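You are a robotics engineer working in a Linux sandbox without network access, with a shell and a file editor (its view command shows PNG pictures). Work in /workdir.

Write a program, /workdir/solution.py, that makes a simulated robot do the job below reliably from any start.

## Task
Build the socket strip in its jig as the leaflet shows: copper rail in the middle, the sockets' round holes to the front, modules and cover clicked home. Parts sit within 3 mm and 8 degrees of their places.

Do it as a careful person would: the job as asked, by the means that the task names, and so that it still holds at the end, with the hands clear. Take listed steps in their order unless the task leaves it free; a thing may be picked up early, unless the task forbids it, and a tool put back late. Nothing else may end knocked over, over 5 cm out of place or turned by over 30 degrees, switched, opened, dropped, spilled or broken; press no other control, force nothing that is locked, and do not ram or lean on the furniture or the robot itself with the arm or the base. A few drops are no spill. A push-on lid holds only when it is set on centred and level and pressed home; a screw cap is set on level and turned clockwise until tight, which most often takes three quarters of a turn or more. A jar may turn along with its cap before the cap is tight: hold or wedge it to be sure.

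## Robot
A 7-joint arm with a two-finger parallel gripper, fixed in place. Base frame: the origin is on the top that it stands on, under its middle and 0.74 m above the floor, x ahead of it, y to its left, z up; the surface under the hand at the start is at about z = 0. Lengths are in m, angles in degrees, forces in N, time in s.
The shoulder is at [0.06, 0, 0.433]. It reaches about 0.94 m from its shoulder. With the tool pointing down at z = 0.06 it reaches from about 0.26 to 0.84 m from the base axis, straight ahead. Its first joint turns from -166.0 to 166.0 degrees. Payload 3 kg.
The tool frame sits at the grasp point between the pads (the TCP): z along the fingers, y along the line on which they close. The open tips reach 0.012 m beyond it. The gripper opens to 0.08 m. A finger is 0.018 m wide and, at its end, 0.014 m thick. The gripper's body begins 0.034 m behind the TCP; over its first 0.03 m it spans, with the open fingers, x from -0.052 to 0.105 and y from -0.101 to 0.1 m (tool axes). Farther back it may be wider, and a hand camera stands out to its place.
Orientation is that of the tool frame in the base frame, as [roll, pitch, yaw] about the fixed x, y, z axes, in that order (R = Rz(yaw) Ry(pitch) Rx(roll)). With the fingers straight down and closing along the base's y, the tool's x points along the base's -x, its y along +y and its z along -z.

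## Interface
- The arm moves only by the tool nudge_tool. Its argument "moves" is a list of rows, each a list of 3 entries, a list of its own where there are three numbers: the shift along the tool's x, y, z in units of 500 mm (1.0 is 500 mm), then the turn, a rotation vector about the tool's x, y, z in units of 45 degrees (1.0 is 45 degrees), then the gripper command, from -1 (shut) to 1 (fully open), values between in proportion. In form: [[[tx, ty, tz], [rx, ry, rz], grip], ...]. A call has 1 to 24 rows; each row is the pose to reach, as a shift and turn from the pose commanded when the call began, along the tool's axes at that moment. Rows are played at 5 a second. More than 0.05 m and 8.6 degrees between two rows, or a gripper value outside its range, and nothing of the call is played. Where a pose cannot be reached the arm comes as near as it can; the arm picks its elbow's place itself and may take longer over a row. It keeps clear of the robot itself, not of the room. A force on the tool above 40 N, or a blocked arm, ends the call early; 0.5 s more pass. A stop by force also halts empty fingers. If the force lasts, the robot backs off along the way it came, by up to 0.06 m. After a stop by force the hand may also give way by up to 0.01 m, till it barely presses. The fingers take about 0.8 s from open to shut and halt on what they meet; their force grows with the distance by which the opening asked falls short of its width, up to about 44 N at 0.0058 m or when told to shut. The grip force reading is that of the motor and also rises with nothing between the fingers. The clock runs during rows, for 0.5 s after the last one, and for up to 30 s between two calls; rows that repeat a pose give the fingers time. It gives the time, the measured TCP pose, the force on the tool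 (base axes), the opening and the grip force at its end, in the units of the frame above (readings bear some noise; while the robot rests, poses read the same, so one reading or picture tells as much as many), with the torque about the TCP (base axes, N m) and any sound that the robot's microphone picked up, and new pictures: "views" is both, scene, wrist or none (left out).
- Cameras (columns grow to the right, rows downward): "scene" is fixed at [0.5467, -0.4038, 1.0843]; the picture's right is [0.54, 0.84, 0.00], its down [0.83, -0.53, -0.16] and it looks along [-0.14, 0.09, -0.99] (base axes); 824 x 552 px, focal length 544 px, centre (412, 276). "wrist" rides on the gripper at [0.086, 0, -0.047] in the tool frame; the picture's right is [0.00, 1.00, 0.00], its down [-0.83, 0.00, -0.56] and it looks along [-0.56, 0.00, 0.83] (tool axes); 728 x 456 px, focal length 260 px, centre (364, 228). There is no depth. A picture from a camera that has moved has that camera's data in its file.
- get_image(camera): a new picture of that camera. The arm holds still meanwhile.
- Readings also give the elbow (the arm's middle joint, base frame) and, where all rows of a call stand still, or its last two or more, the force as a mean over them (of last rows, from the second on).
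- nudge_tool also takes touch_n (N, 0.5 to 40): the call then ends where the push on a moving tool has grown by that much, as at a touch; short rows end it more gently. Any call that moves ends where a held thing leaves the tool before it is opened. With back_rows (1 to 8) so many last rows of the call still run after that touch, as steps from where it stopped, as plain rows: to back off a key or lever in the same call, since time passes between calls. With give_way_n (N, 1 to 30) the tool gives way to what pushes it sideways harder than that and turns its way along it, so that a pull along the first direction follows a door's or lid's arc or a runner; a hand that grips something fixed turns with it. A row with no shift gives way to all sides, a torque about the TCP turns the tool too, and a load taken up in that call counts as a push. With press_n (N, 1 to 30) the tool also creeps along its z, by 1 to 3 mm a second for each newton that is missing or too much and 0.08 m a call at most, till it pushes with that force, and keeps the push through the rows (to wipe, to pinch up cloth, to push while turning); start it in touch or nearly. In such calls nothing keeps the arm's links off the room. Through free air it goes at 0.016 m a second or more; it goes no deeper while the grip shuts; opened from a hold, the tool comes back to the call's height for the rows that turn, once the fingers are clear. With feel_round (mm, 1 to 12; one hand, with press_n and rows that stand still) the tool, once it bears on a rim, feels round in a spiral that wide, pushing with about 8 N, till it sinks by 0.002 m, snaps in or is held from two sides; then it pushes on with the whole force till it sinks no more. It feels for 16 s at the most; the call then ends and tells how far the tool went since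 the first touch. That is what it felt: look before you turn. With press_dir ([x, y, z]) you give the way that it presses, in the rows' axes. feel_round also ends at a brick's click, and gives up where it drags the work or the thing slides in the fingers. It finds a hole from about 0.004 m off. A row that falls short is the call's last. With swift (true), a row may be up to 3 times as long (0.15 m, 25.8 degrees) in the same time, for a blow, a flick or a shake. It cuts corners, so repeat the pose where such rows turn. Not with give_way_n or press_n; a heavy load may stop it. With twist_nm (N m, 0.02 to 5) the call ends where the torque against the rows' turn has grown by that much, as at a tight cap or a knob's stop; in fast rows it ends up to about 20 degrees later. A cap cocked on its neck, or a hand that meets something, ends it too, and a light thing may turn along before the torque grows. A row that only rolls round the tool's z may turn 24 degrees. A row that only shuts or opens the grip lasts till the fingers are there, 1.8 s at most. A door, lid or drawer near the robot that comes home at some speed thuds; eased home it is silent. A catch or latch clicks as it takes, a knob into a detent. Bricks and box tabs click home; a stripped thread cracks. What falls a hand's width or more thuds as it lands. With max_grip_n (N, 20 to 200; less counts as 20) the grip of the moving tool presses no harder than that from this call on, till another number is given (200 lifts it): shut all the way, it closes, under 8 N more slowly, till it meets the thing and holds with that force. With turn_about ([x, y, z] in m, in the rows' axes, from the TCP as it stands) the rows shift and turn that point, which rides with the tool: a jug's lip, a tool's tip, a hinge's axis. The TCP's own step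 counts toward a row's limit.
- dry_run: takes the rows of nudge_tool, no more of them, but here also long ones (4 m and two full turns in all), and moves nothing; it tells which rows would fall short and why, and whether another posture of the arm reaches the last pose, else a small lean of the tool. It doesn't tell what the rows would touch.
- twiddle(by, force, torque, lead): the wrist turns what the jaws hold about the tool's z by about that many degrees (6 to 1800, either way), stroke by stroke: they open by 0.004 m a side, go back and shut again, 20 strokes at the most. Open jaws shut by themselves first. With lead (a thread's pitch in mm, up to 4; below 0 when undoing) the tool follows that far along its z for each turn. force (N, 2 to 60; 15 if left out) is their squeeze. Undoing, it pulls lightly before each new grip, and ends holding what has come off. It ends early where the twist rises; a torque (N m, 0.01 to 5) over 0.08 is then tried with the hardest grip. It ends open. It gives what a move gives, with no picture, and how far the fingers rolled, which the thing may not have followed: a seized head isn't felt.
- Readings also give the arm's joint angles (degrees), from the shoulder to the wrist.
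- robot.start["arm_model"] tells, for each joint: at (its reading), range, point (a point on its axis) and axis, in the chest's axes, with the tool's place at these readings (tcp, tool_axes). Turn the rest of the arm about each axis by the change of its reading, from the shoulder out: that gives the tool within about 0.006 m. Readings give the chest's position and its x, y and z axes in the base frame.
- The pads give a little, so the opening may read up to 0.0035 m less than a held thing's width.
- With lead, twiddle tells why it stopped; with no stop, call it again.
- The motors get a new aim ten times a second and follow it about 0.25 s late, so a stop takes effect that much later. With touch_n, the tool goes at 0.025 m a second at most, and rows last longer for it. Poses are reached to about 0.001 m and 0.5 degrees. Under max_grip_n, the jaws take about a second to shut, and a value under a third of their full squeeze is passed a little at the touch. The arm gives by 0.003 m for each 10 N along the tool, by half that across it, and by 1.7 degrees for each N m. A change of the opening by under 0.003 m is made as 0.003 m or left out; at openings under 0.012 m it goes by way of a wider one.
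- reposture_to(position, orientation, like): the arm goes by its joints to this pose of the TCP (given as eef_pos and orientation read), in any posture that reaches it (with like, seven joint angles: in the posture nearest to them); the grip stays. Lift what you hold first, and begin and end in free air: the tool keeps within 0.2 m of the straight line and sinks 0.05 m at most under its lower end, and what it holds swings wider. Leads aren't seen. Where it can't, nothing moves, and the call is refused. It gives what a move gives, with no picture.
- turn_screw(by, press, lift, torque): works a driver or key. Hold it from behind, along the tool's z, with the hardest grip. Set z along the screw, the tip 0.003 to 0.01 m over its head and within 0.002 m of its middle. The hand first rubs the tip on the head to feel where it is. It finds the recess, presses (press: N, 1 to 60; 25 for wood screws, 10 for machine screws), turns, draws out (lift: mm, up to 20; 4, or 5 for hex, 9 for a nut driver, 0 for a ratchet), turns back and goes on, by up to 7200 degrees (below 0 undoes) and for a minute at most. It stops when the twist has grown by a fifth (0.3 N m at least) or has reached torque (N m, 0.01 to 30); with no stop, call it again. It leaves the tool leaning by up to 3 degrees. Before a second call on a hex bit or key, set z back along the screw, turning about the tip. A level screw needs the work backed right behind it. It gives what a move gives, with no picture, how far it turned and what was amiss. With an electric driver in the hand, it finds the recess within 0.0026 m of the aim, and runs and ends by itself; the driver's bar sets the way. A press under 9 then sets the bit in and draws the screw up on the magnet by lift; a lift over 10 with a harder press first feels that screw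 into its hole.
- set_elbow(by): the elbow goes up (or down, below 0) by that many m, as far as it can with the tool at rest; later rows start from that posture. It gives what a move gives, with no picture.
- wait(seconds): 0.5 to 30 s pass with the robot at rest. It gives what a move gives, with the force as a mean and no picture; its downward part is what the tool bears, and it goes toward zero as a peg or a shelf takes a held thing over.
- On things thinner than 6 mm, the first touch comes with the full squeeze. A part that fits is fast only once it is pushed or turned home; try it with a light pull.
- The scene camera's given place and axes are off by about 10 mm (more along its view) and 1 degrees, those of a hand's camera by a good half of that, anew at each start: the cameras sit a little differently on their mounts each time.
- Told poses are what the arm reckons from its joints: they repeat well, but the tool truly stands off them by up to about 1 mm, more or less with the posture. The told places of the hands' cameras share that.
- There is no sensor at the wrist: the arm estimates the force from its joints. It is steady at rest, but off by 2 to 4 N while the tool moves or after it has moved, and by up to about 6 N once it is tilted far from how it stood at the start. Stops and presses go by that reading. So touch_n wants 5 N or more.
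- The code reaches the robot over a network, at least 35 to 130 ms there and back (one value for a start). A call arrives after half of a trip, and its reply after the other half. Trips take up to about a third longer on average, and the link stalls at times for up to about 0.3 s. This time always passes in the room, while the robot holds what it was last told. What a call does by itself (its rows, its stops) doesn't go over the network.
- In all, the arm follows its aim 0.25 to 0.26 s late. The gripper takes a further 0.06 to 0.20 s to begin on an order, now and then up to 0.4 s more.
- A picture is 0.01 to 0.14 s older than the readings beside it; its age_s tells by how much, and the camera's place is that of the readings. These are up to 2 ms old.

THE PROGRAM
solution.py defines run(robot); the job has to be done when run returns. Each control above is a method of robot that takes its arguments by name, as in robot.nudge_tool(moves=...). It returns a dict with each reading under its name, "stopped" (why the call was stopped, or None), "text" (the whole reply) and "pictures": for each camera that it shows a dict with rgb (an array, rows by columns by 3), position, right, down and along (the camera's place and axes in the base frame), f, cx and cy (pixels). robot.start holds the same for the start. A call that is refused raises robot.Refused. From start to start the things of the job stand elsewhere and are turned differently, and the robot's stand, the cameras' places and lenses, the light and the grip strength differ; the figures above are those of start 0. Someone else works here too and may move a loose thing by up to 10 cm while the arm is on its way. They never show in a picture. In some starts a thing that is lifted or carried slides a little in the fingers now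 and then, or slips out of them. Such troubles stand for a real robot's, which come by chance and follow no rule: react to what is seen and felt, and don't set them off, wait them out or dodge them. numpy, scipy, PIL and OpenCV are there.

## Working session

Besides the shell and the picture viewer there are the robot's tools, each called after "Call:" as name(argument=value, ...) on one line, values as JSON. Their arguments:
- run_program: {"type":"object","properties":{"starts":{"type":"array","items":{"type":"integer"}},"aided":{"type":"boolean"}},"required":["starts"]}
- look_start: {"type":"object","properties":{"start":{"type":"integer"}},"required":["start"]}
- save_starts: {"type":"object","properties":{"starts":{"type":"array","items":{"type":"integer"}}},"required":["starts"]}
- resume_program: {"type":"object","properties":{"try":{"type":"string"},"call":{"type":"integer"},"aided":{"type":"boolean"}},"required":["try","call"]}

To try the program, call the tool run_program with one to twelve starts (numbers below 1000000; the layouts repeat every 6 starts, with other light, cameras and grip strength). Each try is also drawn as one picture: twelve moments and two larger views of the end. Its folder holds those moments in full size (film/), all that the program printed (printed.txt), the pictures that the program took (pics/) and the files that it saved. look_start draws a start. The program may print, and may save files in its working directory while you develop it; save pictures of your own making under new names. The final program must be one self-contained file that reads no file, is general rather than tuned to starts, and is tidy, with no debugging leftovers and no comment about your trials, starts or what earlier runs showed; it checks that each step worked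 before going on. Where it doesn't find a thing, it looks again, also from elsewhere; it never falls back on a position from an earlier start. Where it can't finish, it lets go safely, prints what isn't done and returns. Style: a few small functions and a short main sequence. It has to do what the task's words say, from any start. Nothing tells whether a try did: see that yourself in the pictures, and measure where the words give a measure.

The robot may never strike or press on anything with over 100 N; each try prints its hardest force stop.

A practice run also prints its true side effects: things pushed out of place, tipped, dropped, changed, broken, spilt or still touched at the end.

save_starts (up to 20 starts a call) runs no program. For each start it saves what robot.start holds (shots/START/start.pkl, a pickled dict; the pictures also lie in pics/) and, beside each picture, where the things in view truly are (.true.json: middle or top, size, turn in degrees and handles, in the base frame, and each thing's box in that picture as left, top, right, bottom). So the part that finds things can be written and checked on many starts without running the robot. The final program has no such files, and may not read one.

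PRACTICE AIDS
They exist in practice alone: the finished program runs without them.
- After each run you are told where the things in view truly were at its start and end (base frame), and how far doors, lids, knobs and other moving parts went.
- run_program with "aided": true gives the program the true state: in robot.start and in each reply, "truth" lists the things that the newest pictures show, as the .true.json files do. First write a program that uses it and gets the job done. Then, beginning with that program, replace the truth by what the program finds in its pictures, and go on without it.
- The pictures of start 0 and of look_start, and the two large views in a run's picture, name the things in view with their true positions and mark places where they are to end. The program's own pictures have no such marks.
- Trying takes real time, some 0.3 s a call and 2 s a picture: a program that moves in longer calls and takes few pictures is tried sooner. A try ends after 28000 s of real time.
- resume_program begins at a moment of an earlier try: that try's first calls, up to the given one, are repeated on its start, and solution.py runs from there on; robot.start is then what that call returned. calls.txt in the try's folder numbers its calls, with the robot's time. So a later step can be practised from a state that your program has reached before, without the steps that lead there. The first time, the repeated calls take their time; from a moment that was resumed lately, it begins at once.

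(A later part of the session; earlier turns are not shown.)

Call:
run_program(starts=[79,80,81,82,83,84,85,86,87,88,89,90], aided=true)

```text
start 79: the program ran to its end; ended at 626 s after 410 calls; force stops 0; side effects: none; picture: runs/047_start79/film.png
truly, at the start (base frame, m): bottom shell middle [0.3, -0.684, 0.007], turned 91.0 degrees; brass rail middle [0.08, -0.45, 0.013], turned 90.0 degrees; copper rail middle [0.05, -0.45, 0.013], turned 90.0 degrees; brass rail middle [0.11, -0.45, 0.013], turned 90.0 degrees; cord boot middle [0.133, -0.191, 0.014], turned 115.0 degrees; socket module middle [0.179, -0.705, 0.018], turned 91.0 degrees; socket module middle [0.201, -0.776, 0.018], turned 92.0 degrees; socket module middle [0.044, -0.643, 0.018], turned 67.0 degrees; socket module middle [0.112, -0.792, 0.018], turned 72.0 degrees; switch module middle [0.212, -0.14, 0.019], turned 114.0 degrees; breaker module middle [0.278, -0.236, 0.02], turned 60.0 degrees; charger module middle [-0.004, -0.37, 0.018], turned 107.0 degrees; surge module middle [0.03, -0.22, 0.018], turned 95.0 degrees; strip cover middle [0.343, -0.267, 0.016], turned 90.0 degrees; leaflet middle [-0.159, -0.505, 0.133], turned 87.0 degrees
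truly, at the end (base frame, m): bottom shell middle [0.201, -0.442, 0.015], turned 90.0 degrees; cord boot middle [0.201, -0.617, 0.026], turned 90.0 degrees; socket module middle [0.201, -0.394, 0.03], turned 90.0 degrees; socket module middle [0.201, -0.44, 0.03], turned 90.0 degrees; socket module middle [0.201, -0.348, 0.03], turned 90.0 degrees; socket module middle [0.201, -0.486, 0.03], turned 90.0 degrees; switch module middle [0.2, -0.577, 0.031], turned 90.0 degrees; breaker module middle [0.2, -0.55, 0.032], turned 90.0 degrees; charger module middle [0.201, -0.303, 0.03], turned 90.0 degrees; surge module middle [0.2, -0.527, 0.03], turned 90.0 degrees; strip cover middle [0.201, -0.45, 0.032], turned 90.0 degrees; leaflet middle [-0.159, -0.505, 0.133], turned 87.0 degrees

start 80: the program ran to its end; ended at 622 s after 410 calls; force stops 0; side effects: none; picture: runs/047_start80/film.png
truly, at the start (base frame, m): bottom shell middle [0.176, -0.364, 0.007], turned 2.0 degrees; brass rail middle [0.4, -0.13, 0.013], turned 0.0 degrees; copper rail middle [0.4, -0.1, 0.013], turned 0.0 degrees; brass rail middle [0.4, -0.16, 0.013], turned 0.0 degrees; cord boot middle [0.754, -0.121, 0.014], turned -6.0 degrees; socket module middle [0.13, -0.247, 0.018], turned -6.0 degrees; socket module middle [0.04, -0.205, 0.018], turned 8.0 degrees; socket module middle [0.256, -0.1, 0.018], turned 31.0 degrees; socket module middle [0.145, -0.152, 0.018], turned -6.0 degrees; switch module middle [0.684, -0.141, 0.019], turned 24.0 degrees; breaker module middle [0.759, -0.294, 0.02], turned 18.0 degrees; charger module middle [0.543, -0.143, 0.018], turned -8.0 degrees; surge module middle [0.658, -0.206, 0.018], turned -10.0 degrees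; strip cover middle [0.609, -0.356, 0.016], turned 0.0 degrees
truly, at the end (base frame, m): bottom shell middle [0.408, -0.25, 0.015], turned 0.0 degrees; cord boot middle [0.233, -0.249, 0.026], turned 0.0 degrees; socket module middle [0.365, -0.25, 0.03], turned 0.0 degrees; socket module middle [0.457, -0.25, 0.03], turned 0.0 degrees; socket module middle [0.411, -0.25, 0.03], turned 0.0 degrees; socket module middle [0.503, -0.25, 0.03], turned 0.0 degrees; switch module middle [0.273, -0.25, 0.031], turned 0.0 degrees; breaker module middle [0.3, -0.25, 0.032], turned 0.0 degrees; charger module middle [0.547, -0.25, 0.03], turned 0.0 degrees; surge module middle [0.323, -0.25, 0.03], turned 0.0 degrees; strip cover middle [0.4, -0.25, 0.032], turned 0.0 degrees; leaflet middle [0.421, 0.053, 0.133], turned 1.0 degrees
breaker: the fingers are empty

start 81: the program ran to its end; ended at 521 s after 375 calls; force stops 0; side effects: none; picture: runs/047_start81/film.png
truly, at the start (base frame, m): bottom shell middle [0.299, -0.324, 0.007], turned 3.0 degrees; brass rail middle [0.45, -0.08, 0.013], turned 0.0 degrees; copper rail middle [0.45, -0.05, 0.013], turned 0.0 degrees; brass rail middle [0.45, -0.11, 0.013], turned 0.0 degrees; cord boot middle [0.753, -0.107, 0.014], turned -20.0 degrees; socket module middle [0.176, -0.239, 0.018], turned -9.0 degrees; socket module middle [0.057, -0.269, 0.018], turned 16.0 degrees; socket module middle [0.25, -0.034, 0.018], turned 13.0 degrees; socket module middle [0.185, -0.089, 0.018], turned 4.0 degrees; switch module middle [0.736, -0.212, 0.019], turned -3.0 degrees; breaker module middle [0.788, -0.229, 0.02], turned -24.0 degrees; charger module middle [0.585, -0.096, 0.018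], turned 35.0 degrees; surge module middle [0.659, -0.109, 0.018], turned 14.0 degrees; strip cover middle [0.704, -0.315, 0.016], turned 4.0 degrees
truly, at the end (base frame, m): bottom shell middle [0.458, -0.2, 0.015], turned 0.0 degrees; cord boot middle [0.284, -0.201, 0.026], turned 0.0 degrees; socket module middle [0.461, -0.2, 0.03], turned 0.0 degrees; socket module middle [0.414, -0.2, 0.03], turned 0.0 degrees; socket module middle [0.506, -0.2, 0.03], turned 0.0 degrees; socket module middle [0.552, -0.2, 0.03], turned 0.0 degrees; switch module middle [0.323, -0.2, 0.031], turned 0.0 degrees; breaker module middle [0.35, -0.2, 0.032], turned 0.0 degrees; charger module middle [0.597, -0.2, 0.03], turned 0.0 degrees; surge module middle [0.373, -0.2, 0.03], turned 0.0 degrees; strip cover middle [0.45, -0.2, 0.032], turned 0.0 degrees; leaflet middle [0.514, 0.086, 0.133], turned 1.0 degrees

start 82: the program ran to its end; ended at 594 s after 399 calls; force stops 1, the hardest at 40 N; side effects: none; picture: runs/047_start82/film.png
truly, at the start (base frame, m): bottom shell middle [0.27, -0.302, 0.007], turned -7.0 degrees; brass rail middle [0.45, -0.08, 0.013], turned 0.0 degrees; copper rail middle [0.45, -0.05, 0.013], turned 0.0 degrees; brass rail middle [0.45, -0.11, 0.013], turned 0.0 degrees; cord boot middle [0.792, -0.144, 0.014], turned -26.0 degrees; socket module middle [0.188, -0.172, 0.018], turned -6.0 degrees; socket module middle [0.062, -0.205, 0.018], turned 24.0 degrees; socket module middle [0.263, -0.073, 0.018], turned 0.0 degrees; socket module middle [0.192, -0.013, 0.018], turned 29.0 degrees; switch module middle [0.718, -0.191, 0.019], turned 8.0 degrees; breaker module middle [0.719, -0.134, 0.02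], turned 15.0 degrees; charger module middle [0.659, -0.081, 0.018], turned -24.0 degrees; surge module middle [0.726, -0.069, 0.018], turned -30.0 degrees; strip cover middle [0.706, -0.313, 0.016], turned 8.0 degrees
truly, at the end (base frame, m): bottom shell middle [0.459, -0.2, 0.015], turned 0.0 degrees; cord boot middle [0.284, -0.2, 0.026], turned 0.0 degrees; socket module middle [0.461, -0.2, 0.03], turned 0.0 degrees; socket module middle [0.508, -0.2, 0.03], turned 0.0 degrees; socket module middle [0.416, -0.2, 0.03], turned 0.0 degrees; socket module middle [0.554, -0.2, 0.03], turned 0.0 degrees; switch module middle [0.324, -0.2, 0.031], turned 0.0 degrees; breaker module middle [0.351, -0.2, 0.032], turned 0.0 degrees; charger module middle [0.598, -0.2, 0.03], turned 0.0 degrees; surge module middle [0.374, -0.2, 0.03], turned 0.0 degrees; strip cover middle [0.451, -0.2, 0.032], turned 0.0 degrees; leaflet middle [0.494, 0.119, 0.133], turned -16.0 degrees

start 83: the program ran to its end; ended at 643 s after 441 calls; force stops 0; side effects: none; picture: runs/047_start83/film.png
truly, at the start (base frame, m): bottom shell middle [0.247, -0.371, 0.007], turned 8.0 degrees; brass rail middle [0.4, -0.13, 0.013], turned 0.0 degrees; copper rail middle [0.4, -0.1, 0.013], turned 0.0 degrees; brass rail middle [0.4, -0.16, 0.013], turned 0.0 degrees; cord boot middle [0.704, -0.178, 0.014], turned 43.0 degrees; socket module middle [0.147, -0.232, 0.018], turned 31.0 degrees; socket module middle [0.01, -0.209, 0.018], turned -38.0 degrees; socket module middle [0.225, -0.058, 0.018], turned 7.0 degrees; socket module middle [0.209, -0.126, 0.018], turned 2.0 degrees; switch module middle [0.654, -0.3, 0.019], turned 3.0 degrees;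 breaker module middle [0.701, -0.245, 0.02], turned 8.0 degrees; charger module middle [0.619, -0.114, 0.018], turned 13.0 degrees; surge module middle [0.623, -0.198, 0.018], turned -3.0 degrees; strip cover middle [0.633, -0.378, 0.016], turned 5.0 degrees; leaflet middle [0.477, 0.042, 0.133], turned 1.0 degrees
truly, at the end (base frame, m): bottom shell middle [0.409, -0.25, 0.015], turned 0.0 degrees; cord boot middle [0.235, -0.25, 0.026], turned 0.0 degrees; socket module middle [0.365, -0.25, 0.03], turned 0.0 degrees; socket module middle [0.411, -0.25, 0.03], turned 0.0 degrees; socket module middle [0.503, -0.249, 0.03], turned 0.0 degrees; socket module middle [0.458, -0.25, 0.03], turned 0.0 degrees; switch module middle [0.274, -0.25, 0.031], turned 1.0 degrees; breaker module middle [0.301, -0.25, 0.032], turned 0.0 degrees; charger module middle [0.548, -0.249, 0.03], turned 0.0 degrees; surge module middle [0.324, -0.25, 0.03], turned 0.0 degrees; strip cover middle [0.401, -0.25, 0.032], turned 0.0 degrees; leaflet middle [0.477, 0.042, 0.133], turned 1.0 degrees
!   refused it found no way there; nothing moved
!   refused it found no way there; nothing moved
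!   refused it found no way there; nothing moved
!   refused it found no way there; nothing moved

start 84: the program ran to its end; ended at 608 s after 425 calls; force stops 0; side effects: none; picture: runs/047_start84/film.png
truly, at the start (base frame, m): bottom shell middle [0.293, -0.337, 0.007], turned -3.0 degrees; brass rail middle [0.452, -0.079, 0.013], turned 0.0 degrees; copper rail middle [0.45, -0.05, 0.013], turned 0.0 degrees; brass rail middle [0.44, -0.109, 0.013], turned 0.0 degrees; cord boot middle [0.761, -0.023, 0.014], turned 35.0 degrees; socket module middle [0.2, -0.252, 0.018], turned 13.0 degrees; socket module middle [0.05, -0.295, 0.018], turned -15.0 degrees; socket module middle [0.263, -0.102, 0.018], turned -14.0 degrees; socket module middle [0.117, -0.185, 0.018], turned 15.0 degrees; switch module middle [0.701, -0.204, 0.019], turned 0.0 degrees; breaker module middle [0.801, -0.166, 0.02], turned -24.0 degrees; charger module middle [0.561, -0.002, 0.018], turned 4.0 degrees; surge module middle [0.731, -0.147, 0.018], turned -11.0 degrees; strip cover middle [0.696, -0.313, 0.016], turned 6.0 degrees
truly, at the end (base frame, m): bottom shell middle [0.458, -0.2, 0.015], turned 0.0 degrees; cord boot middle [0.284, -0.2, 0.026], turned 0.0 degrees; socket module middle [0.46, -0.2, 0.03], turned 0.0 degrees; socket module middle [0.415, -0.2, 0.03], turned 0.0 degrees; socket module middle [0.507, -0.2, 0.03], turned 0.0 degrees; socket module middle [0.553, -0.2, 0.03], turned 0.0 degrees; switch module middle [0.323, -0.2, 0.031], turned 0.0 degrees; breaker module middle [0.35, -0.2, 0.032], turned 0.0 degrees; charger module middle [0.597, -0.2, 0.03], turned 0.0 degrees; surge module middle [0.373, -0.2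, 0.03], turned 0.0 degrees; strip cover middle [0.45, -0.2, 0.032], turned 0.0 degrees; leaflet middle [0.543, 0.142, 0.133], turned 1.0 degrees
brass: the fingers are empty
brass: it didn't go in

start 85: the program ran to its end; ended at 689 s after 442 calls; force stops 0; side effects: none; picture: runs/047_start85/film.png
truly, at the start (base frame, m): bottom shell middle [0.3, -0.685, 0.007], turned 91.0 degrees; brass rail middle [0.08, -0.45, 0.013], turned 90.0 degrees; copper rail middle [0.05, -0.45, 0.013], turned 90.0 degrees; brass rail middle [0.11, -0.45, 0.013], turned 90.0 degrees; cord boot middle [0.133, -0.191, 0.014], turned 115.0 degrees; socket module middle [0.179, -0.705, 0.018], turned 91.0 degrees; socket module middle [0.201, -0.776, 0.018], turned 92.0 degrees; socket module middle [0.043, -0.643, 0.018], turned 67.0 degrees; socket module middle [0.112, -0.792, 0.018], turned 72.0 degrees; switch module middle [0.212, -0.14, 0.019], turned 114.0 degrees; breaker module middle [0.278, -0.236, 0.02], turned 60.0 degrees; charger module middle [-0.004, -0.37, 0.018], turned 107.0 degrees; surge module middle [0.03, -0.22, 0.018], turned 95.0 degrees; strip cover middle [0.343, -0.268, 0.016], turned 90.0 degrees
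truly, at the end (base frame, m): bottom shell middle [0.2, -0.442, 0.015], turned 90.0 degrees; cord boot middle [0.199, -0.616, 0.026], turned 89.0 degrees; socket module middle [0.2, -0.44, 0.03], turned 90.0 degrees; socket module middle [0.2, -0.486, 0.03], turned 90.0 degrees; socket module middle [0.2, -0.348, 0.03], turned 89.0 degrees; socket module middle [0.2, -0.394, 0.03], turned 90.0 degrees; switch module middle [0.199, -0.577, 0.031], turned 90.0 degrees; breaker module middle [0.199, -0.55, 0.032], turned 90.0 degrees; charger module middle [0.2, -0.303, 0.03], turned 89.0 degrees; surge module middle [0.199, -0.527, 0.03], turned 90.0 degrees; strip cover middle [0.2, -0.45, 0.032], turned 90.0 degrees; leaflet middle [-0.159, -0.505, 0.133], turned 87.0 degrees
socket: it didn't go in

start 86: the program ran to its end; ended at 593 s after 399 calls; force stops 0; side effects: none; picture: runs/047_start86/film.png
truly, at the start (base frame, m): bottom shell middle [0.176, -0.364, 0.007], turned 2.0 degrees; brass rail middle [0.4, -0.13, 0.013], turned 0.0 degrees; copper rail middle [0.4, -0.1, 0.013], turned 0.0 degrees; brass rail middle [0.4, -0.16, 0.013], turned 0.0 degrees; cord boot middle [0.754, -0.121, 0.014], turned -6.0 degrees; socket module middle [0.13, -0.247, 0.018], turned -6.0 degrees; socket module middle [0.04, -0.205, 0.018], turned 8.0 degrees; socket module middle [0.256, -0.1, 0.018], turned 31.0 degrees; socket module middle [0.145, -0.152, 0.018], turned -6.0 degrees; switch module middle [0.684, -0.141, 0.019], turned 24.0 degrees; breaker module middle [0.759, -0.294, 0.02], turned 18.0 degrees; charger module middle [0.543, -0.143, 0.018], turned -8.0 degrees; surge module middle [0.658, -0.206, 0.018], turned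 -10.0 degrees; strip cover middle [0.609, -0.356, 0.016], turned 0.0 degrees
truly, at the end (base frame, m): bottom shell middle [0.409, -0.25, 0.015], turned 0.0 degrees; socket module middle [0.365, -0.25, 0.03], turned 0.0 degrees; socket module middle [0.457, -0.25, 0.03], turned 0.0 degrees; socket module middle [0.411, -0.25, 0.03], turned 0.0 degrees; socket module middle [0.503, -0.25, 0.03], turned 0.0 degrees; switch module middle [0.274, -0.25, 0.031], turned 0.0 degrees; breaker module middle [0.301, -0.25, 0.032], turned 0.0 degrees; charger module middle [0.548, -0.25, 0.03], turned 0.0 degrees; surge module middle [0.324, -0.25, 0.03], turned 0.0 degrees; strip cover middle [0.4, -0.25, 0.032], turned 0.0 degrees; leaflet middle [0.421, 0.053, 0.133], turned 1.0 degrees

start 87: the program ran to its end; ended at 554 s after 369 calls; force stops 0; side effects: none; picture: runs/047_start87/film.png
truly, at the start (base frame, m): bottom shell middle [0.299, -0.324, 0.007], turned 3.0 degrees; brass rail middle [0.45, -0.08, 0.013], turned 0.0 degrees; copper rail middle [0.45, -0.05, 0.013], turned 0.0 degrees; brass rail middle [0.45, -0.11, 0.013], turned 0.0 degrees; cord boot middle [0.753, -0.107, 0.014], turned -20.0 degrees; socket module middle [0.176, -0.239, 0.018], turned -9.0 degrees; socket module middle [0.057, -0.269, 0.018], turned 16.0 degrees; switch module middle [0.736, -0.212, 0.019], turned -3.0 degrees; breaker module middle [0.788, -0.229, 0.02], turned -24.0 degrees; charger module middle [0.585, -0.096, 0.018], turned 35.0 degrees; surge module middle [0.659, -0.109, 0.018], turned 14.0 degrees; strip cover middle [0.704, -0.315, 0.016], turned 4.0 degrees; leaflet middle [0.514, 0.086, 0.133], turned 1.0 degrees
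truly, at the end (base frame, m): bottom shell middle [0.459, -0.2, 0.015], turned 0.0 degrees; cord boot middle [0.285, -0.2, 0.026], turned 0.0 degrees; socket module middle [0.462, -0.2, 0.03], turned 0.0 degrees; socket module middle [0.416, -0.2, 0.03], turned 0.0 degrees; socket module middle [0.508, -0.2, 0.03], turned 0.0 degrees; socket module middle [0.554, -0.2, 0.03], turned 0.0 degrees; switch module middle [0.324, -0.2, 0.031], turned 0.0 degrees; breaker module middle [0.351, -0.2, 0.032], turned 0.0 degrees; charger module middle [0.598, -0.2, 0.03], turned 0.0 degrees; surge module middle [0.374, -0.2, 0.03], turned 0.0 degrees; strip cover middle [0.451, -0.2, 0.032], turned 0.0 degrees; leaflet middle [0.514, 0.086, 0.133], turned 1.0 degrees
!   swing [-45.  31.  -7. 140.  -5.  26. -48.] off 0.0 z75 t261 F[1.9, 0.8, 0.5] w0.0 g0.0 stopped=the held thing left the tool; the commanded pose is now the measured one
socket: the fingers are empty

start 88: the program ran to its end; ended at 595 s after 417 calls; force stops 0; side effects: none; picture: runs/047_start88/film.png
truly, at the start (base frame, m): bottom shell middle [0.27, -0.302, 0.007], turned -7.0 degrees; brass rail middle [0.45, -0.08, 0.013], turned 0.0 degrees; copper rail middle [0.45, -0.05, 0.013], turned 0.0 degrees; brass rail middle [0.45, -0.11, 0.013], turned 0.0 degrees; cord boot middle [0.792, -0.144, 0.014], turned -26.0 degrees; socket module middle [0.188, -0.172, 0.018], turned -6.0 degrees; socket module middle [0.062, -0.205, 0.018], turned 24.0 degrees; socket module middle [0.263, -0.073, 0.018], turned 0.0 degrees; socket module middle [0.192, -0.013, 0.018], turned 29.0 degrees; switch module middle [0.718, -0.191, 0.019], turned 8.0 degrees; breaker module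 middle [0.719, -0.134, 0.02], turned 15.0 degrees; charger module middle [0.659, -0.081, 0.018], turned -24.0 degrees; surge module middle [0.726, -0.069, 0.018], turned -30.0 degrees; strip cover middle [0.706, -0.313, 0.016], turned 8.0 degrees; leaflet middle [0.494, 0.119, 0.133], turned -16.0 degrees
truly, at the end (base frame, m): bottom shell middle [0.459, -0.2, 0.015], turned 0.0 degrees; cord boot middle [0.284, -0.2, 0.026], turned 0.0 degrees; socket module middle [0.461, -0.2, 0.03], turned 0.0 degrees; socket module middle [0.507, -0.2, 0.03], turned 0.0 degrees; socket module middle [0.415, -0.2, 0.03], turned 0.0 degrees; socket module middle [0.553, -0.2, 0.03], turned 0.0 degrees; switch module middle [0.324, -0.2, 0.031], turned 0.0 degrees; breaker module middle [0.351, -0.2, 0.032], turned 0.0 degrees; charger module middle [0.598, -0.2, 0.03], turned 0.0 degrees; surge module middle [0.374, -0.2, 0.03], turned 0.0 degrees; strip cover middle [0.45, -0.2, 0.032], turned 0.0 degrees; leaflet middle [0.494, 0.119, 0.133], turned -16.0 degrees

start 89: the program ran to its end; ended at 461 s after 317 calls; force stops 0; side effects: none; picture: runs/047_start89/film.png
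truly, at the start (base frame, m): bottom shell middle [0.247, -0.371, 0.007], turned 8.0 degrees; brass rail middle [0.4, -0.13, 0.013], turned 0.0 degrees; copper rail middle [0.4, -0.1, 0.013], turned 0.0 degrees; brass rail middle [0.4, -0.16, 0.013], turned 0.0 degrees; cord boot middle [0.704, -0.178, 0.014], turned 43.0 degrees; socket module middle [0.147, -0.232, 0.018], turned 31.0 degrees; socket module middle [0.01, -0.209, 0.018], turned -38.0 degrees; socket module middle [0.225, -0.058, 0.018], turned 7.0 degrees; socket module middle [0.209, -0.126, 0.018], turned 2.0 degrees; switch module middle [0.654, -0.3, 0.019], turned 3.0 degrees; breaker module middle [0.701, -0.245, 0.02], turned 8.0 degrees; charger module middle [0.619, -0.114, 0.018], turned 13.0 degrees; surge module middle [0.623, -0.198, 0.018], turned -3.0 degrees; strip cover middle [0.633, -0.378, 0.016], turned 5.0 degrees
truly, at the end (base frame, m): bottom shell middle [0.408, -0.25, 0.015], turned 0.0 degrees; brass rail middle [0.433, -0.266, 0.019], turned 0.0 degrees; copper rail middle [0.433, -0.25, 0.019], turned 0.0 degrees; brass rail middle [0.433, -0.235, 0.019], turned 0.0 degrees; cord boot middle [0.704, -0.178, 0.014], turned 43.0 degrees; socket module middle [0.364, -0.25, 0.031], turned -1.0 degrees; socket module middle [0.41, -0.25, 0.031], turned 0.0 degrees; socket module middle [0.225, -0.058, 0.018], turned 7.0 degrees; socket module middle [0.456, -0.25, 0.03], turned 0.0 degrees; switch module middle [0.654, -0.3, 0.019], turned 3.0 degrees; breaker module middle [0.701, -0.245, 0.02], turned 8.0 degrees; charger module middle [0.619, -0.114, 0.018], turned 13.0 degrees; surge module middle [0.623, -0.198, 0.018], turned -3.0 degrees; strip cover middle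 [0.633, -0.378, 0.016], turned 5.0 degrees; leaflet middle [0.477, 0.042, 0.133], turned 1.0 degrees
ed it found no way there; nothing moved
!   swing [ -85.   35.   19.  170.  -70.    6. -184.] off 23.0 z88 t429 F[0.0, -3.1, 1.0] w58.3 g0.1 out of reach, approached as far as the arm can=row 1 (row 1: the arm would meet the robot's body; short by 0.014 m a
socket: the arm didn't get there
!   refused it found no way there; nothing moved
!   swing [ -85.   35.   19.  170.  -70.    6. -184.] off 23.0 z88 t434 F[0.1, -3.0, 1.0] w58.3 g0.1 out of reach, approached as far as the arm can=row 1 (row 1: the arm would meet the robot's body; short by 0.014 m a
socket: the arm didn't get there
!   refused it found no way there; nothing moved
!   swing [ -85.   35.   19.  170.  -70.    6. -184.] off 23.0 z88 t438 F[0.1, -3.0, 1.0] w58.3 g0.1 out of reach, approached as far as the arm can=row 1 (row 1: the arm would meet the robot's body; short by 0.014 m a
socket: the arm didn't get there
!   refused it found no way there; nothing moved
!   swing [ -85.   35.   19.  170.  -70.    6. -184.] off 23.0 z88 t442 F[0.1, -3.0, 1.0] w58.3 g0.0 out of reach, approached as far as the arm can=row 1 (row 1: the arm would meet the robot's body; short by 0.014 m a
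socket: the arm didn't get there
!   refused it found no way there; nothing moved
!   swing [ -85.   35.   19.  170.  -70.    6. -184.] off 23.0 z88 t447 F[0.0, -3.1, 1.1] w58.3 g0.0 out of reach, approached as far as the arm can=row 1 (row 1: the arm would meet the robot's body; short by 0.014 m a
socket: the arm didn't get there
!   refused it found no way there; nothing moved
!   swing [ -85.   35.   19.  170.  -70.    6. -184.] off 23.0 z88 t451 F[0.1, -2.9, 1.0] w58.3 g0.0 out of reach, approached as far as the arm can=row 1 (row 1: the arm would meet the robot's body; short by 0.014 m a
socket: the arm didn't get there
!   refused it found no way there; nothing moved
!   swing [ -85.   35.   19.  170.  -70.    6. -184.] off 23.0 z88 t455 F[0.1, -3.0, 1.0] w58.3 g0.1 out of reach, approached as far as the arm can=row 1 (row 1: the arm would meet the robot's body; short by 0.014 m a
socket: the arm didn't get there
!   refused it found no way there; nothing moved
!   swing [ -85.   35.   19.  170.  -70.    6. -184.] off 23.0 z88 t460 F[0.1, -2.9, 1.0] w58.3 g0.0 out of reach, approached as far as the arm can=row 1 (row 1: the arm would meet the robot's body; short by 0.014 m a
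socket: the arm didn't get there
Stopped, as the socket couldn't be put in. Not put in: socket, charger, surge, switch, breaker, boot, cover.

start 90: the program ran to its end; ended at 558 s after 391 calls; force stops 0; side effects: none; picture: runs/047_start90/film.png
truly, at the start (base frame, m): bottom shell middle [0.293, -0.338, 0.007], turned -3.0 degrees; brass rail middle [0.452, -0.079, 0.013], turned 0.0 degrees; copper rail middle [0.45, -0.05, 0.013], turned 0.0 degrees; brass rail middle [0.44, -0.109, 0.013], turned 0.0 degrees; cord boot middle [0.761, -0.024, 0.014], turned 35.0 degrees; socket module middle [0.2, -0.252, 0.018], turned 13.0 degrees; socket module middle [0.05, -0.295, 0.018], turned -15.0 degrees; socket module middle [0.263, -0.102, 0.018], turned -14.0 degrees; socket module middle [0.117, -0.185, 0.018], turned 15.0 degrees; switch module middle [0.701, -0.204, 0.019], turned 0.0 degrees; breaker module middle [0.801, -0.166, 0.02], turned -24.0 degrees; charger module middle [0.561, -0.002, 0.018], turned 4.0 degrees; surge module middle [0.731, -0.147, 0.018], turned -11.0 degrees; strip cover middle [0.695, -0.313, 0.016], turned 6.0 degrees; leaflet middle [0.543, 0.142, 0.133], turned 1.0 degrees
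truly, at the end (base frame, m): bottom shell middle [0.458, -0.2, 0.015], turned 0.0 degrees; cord boot middle [0.284, -0.2, 0.026], turned 0.0 degrees; socket module middle [0.46, -0.2, 0.03], turned 0.0 degrees; socket module middle [0.414, -0.2, 0.03], turned 0.0 degrees; socket module middle [0.506, -0.2, 0.03], turned 0.0 degrees; socket module middle [0.552, -0.2, 0.03], turned 0.0 degrees; breaker module middle [0.35, -0.2, 0.032], turned 0.0 degrees; charger module middle [0.597, -0.2, 0.03], turned 0.0 degrees; surge module middle [0.373, -0.2, 0.03], turned 0.0 degrees; strip cover middle [0.449, -0.2, 0.032], turned 0.0 degrees; leaflet middle [0.543, 0.142, 0.133], turned 1.0 degrees
```

```bash
cd /workdir; grep -n "== socket" runs/047_start89/log.txt | tail -1; sed -n '/plan socket (22[0-9].*,-5/,$p' runs/047_start89/log.txt | head -14 | cut -c1-420; echo; grep -B6 -A3 "hardest\|above 40\|40 N" runs/047_start82/log.txt | cut -c1-200 | head -14; echo; for r in runs/04[0127]_start*/; do s=${r##*start}; s=${s%/}; if [ $((s%6)) = 5 ]; then echo $r; grep -A9 "plan socket (22[0-9].*,-5" $r/log.txt | grep "plan\|swing\|refused" | cut -c1-110| head -5; fi; done 2>/dev/null | head -40
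```

```text
306:== socket real 1053s
  plan socket (224.9,-55.9,0.0) yaw 7.5 tilt 0.0 (0, 0, 20, 0) via (238.9,-370.8,0.0) yaw 7.9 tilt 0.0 2.5 3s
    swing [-32.  24.  -0. 142.  -0.  14. -32.] off 0.0 z129 t318 F[1.1, 0.5, -0.7] w58.3 g0.1
    swing [ -57.   26.    9.  156.  -35.    8. -107.] off 0.0 z77 t320 F[2.1, -2.8, 0.4] w58.3 g0.1
!   refused it found no way there; nothing moved
    move <genexpr> [-0.  -0.2 -0.  -0.  -0.   0.1] t321 F[1.7, -2.3, -1.7] w58.3 g0.0
    move <genexpr> [-0.3 -0.5 -0.2  0.1  0.1  0.1] t322 F[0.7, -1.4, -1.0] w58.3 g0.1
    move <genexpr> [-0.7 -0.1  0.1  0.2  0.2 -0. ] t323 F[1.8, -1.9, -1.8] w58.3 g0.1
    move <genexpr> [ 0.2 -0.1  0.3  0.   0.3 -0.2] t324 F[0.9, -2.6, -1.5] w58.3 g0.1
    move <genexpr> [ 0.6 -1.1 -0.3  0.1  0.1 -0.1] t326 F[1.9, -1.3, -0.3] w58.3 g0.0
    move <genexpr> [-0.1 -1.  -0.2 -0.   0.2 -0. ] t327 F[2.1, -3.0, -0.6] w58.3 g0.0
    swing [ -83.   28.   18.  171.  -71.    3. -182.] off 26.0 z92 t327 F[2.1, -3.0, -0.6] w58.3 g0.0
!   refused it found no way there; nothing moved
    move <genexpr> [ 0.4  1.8 -1.9 -0.7  0.   0. ] t328 F[0.1, -3.0, 0.9] w58.3 g0.0 out of reach, approached as far as the arm can=row 1 (row 1: the arm would meet the robot's body; short by 0.003 m and 1.0 degrees)
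!   swing [ -62.   32.    4.  171.  -55.   -7. -192.] off 46.0 z88 t328 F[0.1, -3.0, 0.9] w58.3 g0.0 out of reach, approached as far as the arm can=row 1 (row 1: the arm would meet the robot's body; short by 0.003 m and 1.0 degrees)

    move settle [-0.2  0.2 -0.3 -0.   0.3 -0. ] t84 F[-0.8, -0.6, -0.8] w57.7 g31.9
    move push_home [-0.6  0.1 -2.  -0.  -0.2 -0. ] t87 F[-1.8, 0.9, 0.9] w57.7 g32.6 stopped=stopped in row 4: the force on the tool changed by as much as was asked; the commanded pose now lies on the
    move push_home [ 0.  -0.8 -1.6 -0.   0.   0.1] t88 F[-2.8, 2.0, 6.4] w57.7 g31.9
    move push_home [ 0.4 -0.7 -3.4 -0.   0.1  0.1] t88 F[-3.0, 1.0, 7.5] w57.7 g31.8
    move push_home [ 0.4 -0.8 -5.3 -0.   0.2  0.1] t89 F[-5.1, 2.8, 13.8] w57.7 g31.9
    move push_home [ 0.6 -0.8 -7.2 -0.   0.2  0.1] t90 F[-6.7, 4.0, 20.2] w57.7 g31.7
    move push_home [ 0.8 -0.7 -6.3 -0.1  0.4  0.2] t91 F[0.2, 1.2, -0.1] w57.7 g32.2 stopped=stopped in row 1: the force on the tool passed its limit at 40 N (the readings are from after the stop); th
    move push_home [ 0.4 -0.3 -1.9 -0.1  0.3  0.2] t92 F[-5.0, 0.0, 5.3] w57.7 g31.9
    move push_home [ 0.4 -0.3 -3.8 -0.1  0.2  0.2] t93 F[-7.2, 1.2, 12.7] w57.7 g31.6
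    move grip [ 0.4 -0.4 -3.8 -0.1  0.2  0.2] t96 F[0.3, 1.1, 0.9] w70.7 g0.1

runs/040_start59/
  plan socket (223.9,-58.7,0.0) yaw 8.0 tilt 0.0 (0, 0, 20, 0) via (237.0,-372.4,0.0) yaw 7.9 tilt 0.0 2.5 7s
    swing [-32.  24.  -0. 142.  -0.  14. -32.] off 0.0 z127 t372 F[0.6, -0.6, -0.1] w58.3 g0.0
    swing [ -58.   26.   10.  156.  -35.    9. -108.] off 0.0 z77 t375 F[1.1, -1.5, -0.5] w58.3 g0.1
    swing [ -85.   28.   19.  171.  -70.    4. -184.] off 1.0 z92 t377 F[1.5, -1.1, -1.5] w58.3 g0.1
!   refused it found no way there; nothing moved
runs/041_start65/
  plan socket (225.9,-56.6,-0.0) yaw 7.5 tilt 0.0 (0, 0, 20, 0) via (238.7,-370.7,0.0) yaw 7.9 tilt 0.0 2.5 3s
    swing [-32.  25.  -0. 141.  -0.  14. -32.] off 0.0 z127 t342 F[-2.2, 0.3, 0.9] w58.2 g0.0
    swing [ -58.   27.    9.  156.  -35.    9. -107.] off 1.0 z77 t344 F[0.3, 1.1, 0.2] w58.2 g0.0
!   refused it found no way there; nothing moved
runs/042_start71/
  plan socket (224.7,-58.4,-0.0) yaw 7.4 tilt 0.0 (0, 0, 20, 0) via (237.2,-372.3,0.0) yaw 8.0 tilt 0.0 2.5 3s
    swing [-33.  25.   0. 141.   0.  14. -32.] off 0.0 z128 t354 F[0.0, -1.1, -2.5] w58.3 g0.0
    swing [ -58.   27.    9.  156.  -35.    9. -108.] off 0.0 z77 t357 F[1.8, -0.1, 0.3] w58.3 g0.0
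!   refused it found no way there; nothing moved
    swing [ -84.   28.   19.  171.  -70.    3. -183.] off 2.0 z92 t363 F[1.3, -1.0, -1.5] w58.3 g0.0
runs/042_start77/
  plan socket (226.3,-58.0,-0.0) yaw 7.4 tilt 0.0 (0, 0, 20, 0) via (239.7,-371.7,0.0) yaw 8.0 tilt 0.0 2.5 3s
    swing [-33.  23.   0. 141.   0.  16. -33.] off 0.0 z136 t346 F[1.8, 1.4, -2.4] w58.0 g0.1
    swing [ -58.   26.   10.  156.  -34.    9. -108.] off 1.0 z80 t348 F[0.8, 1.8, -1.8] w58.0 g0.0
    swing [ -84.   28.   19.  171.  -69.    3. -183.] off 1.0 z93 t351 F[-0.1, -1.0, -2.0] w58.0 g0.1
!   refused it found no way there; nothing moved
runs/047_start83/
  plan socket (224.5,-57.7,0.0) yaw 7.5 tilt 0.0 (0, 0, 20, 0) via (238.9,-372.0,0.0) yaw 7.9 tilt 0.0 2.5 4s
    swing [-33.  24.   1. 142.   1.  14. -33.] off 0.0 z129 t346 F[-1.2, 1.4, 1.4] w58.5 g0.0
    swing [ -58.   26.   10.  156.  -35.    9. -108.] off 1.0 z77 t349 F[-1.3, -0.1, 0.4] w58.5 g0.2
!   refused it found no way there; nothing moved
runs/047_start89/
  plan socket (224.9,-55.9,0.0) yaw 7.5 tilt 0.0 (0, 0, 20, 0) via (238.9,-370.8,0.0) yaw 7.9 tilt 0.0 2.5 3s
    swing [-32.  24.  -0. 142.  -0.  14. -32.] off 0.0 z129 t318 F[1.1, 0.5, -0.7] w58.3 g0.1
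    swing [ -57.   26.    9.  156.  -35.    8. -107.] off 0.0 z77 t320 F[2.1, -2.8, 0.4] w58.3 g0.1
!   refused it found no way there; nothing moved
  plan socket (224.9,-55.9,0.0) yaw 7.5 tilt 0.0 (0, 0, 20, 0) via (238.9,-370.8,0.0) yaw 7.9 tilt 0.0 2.5 4s
```

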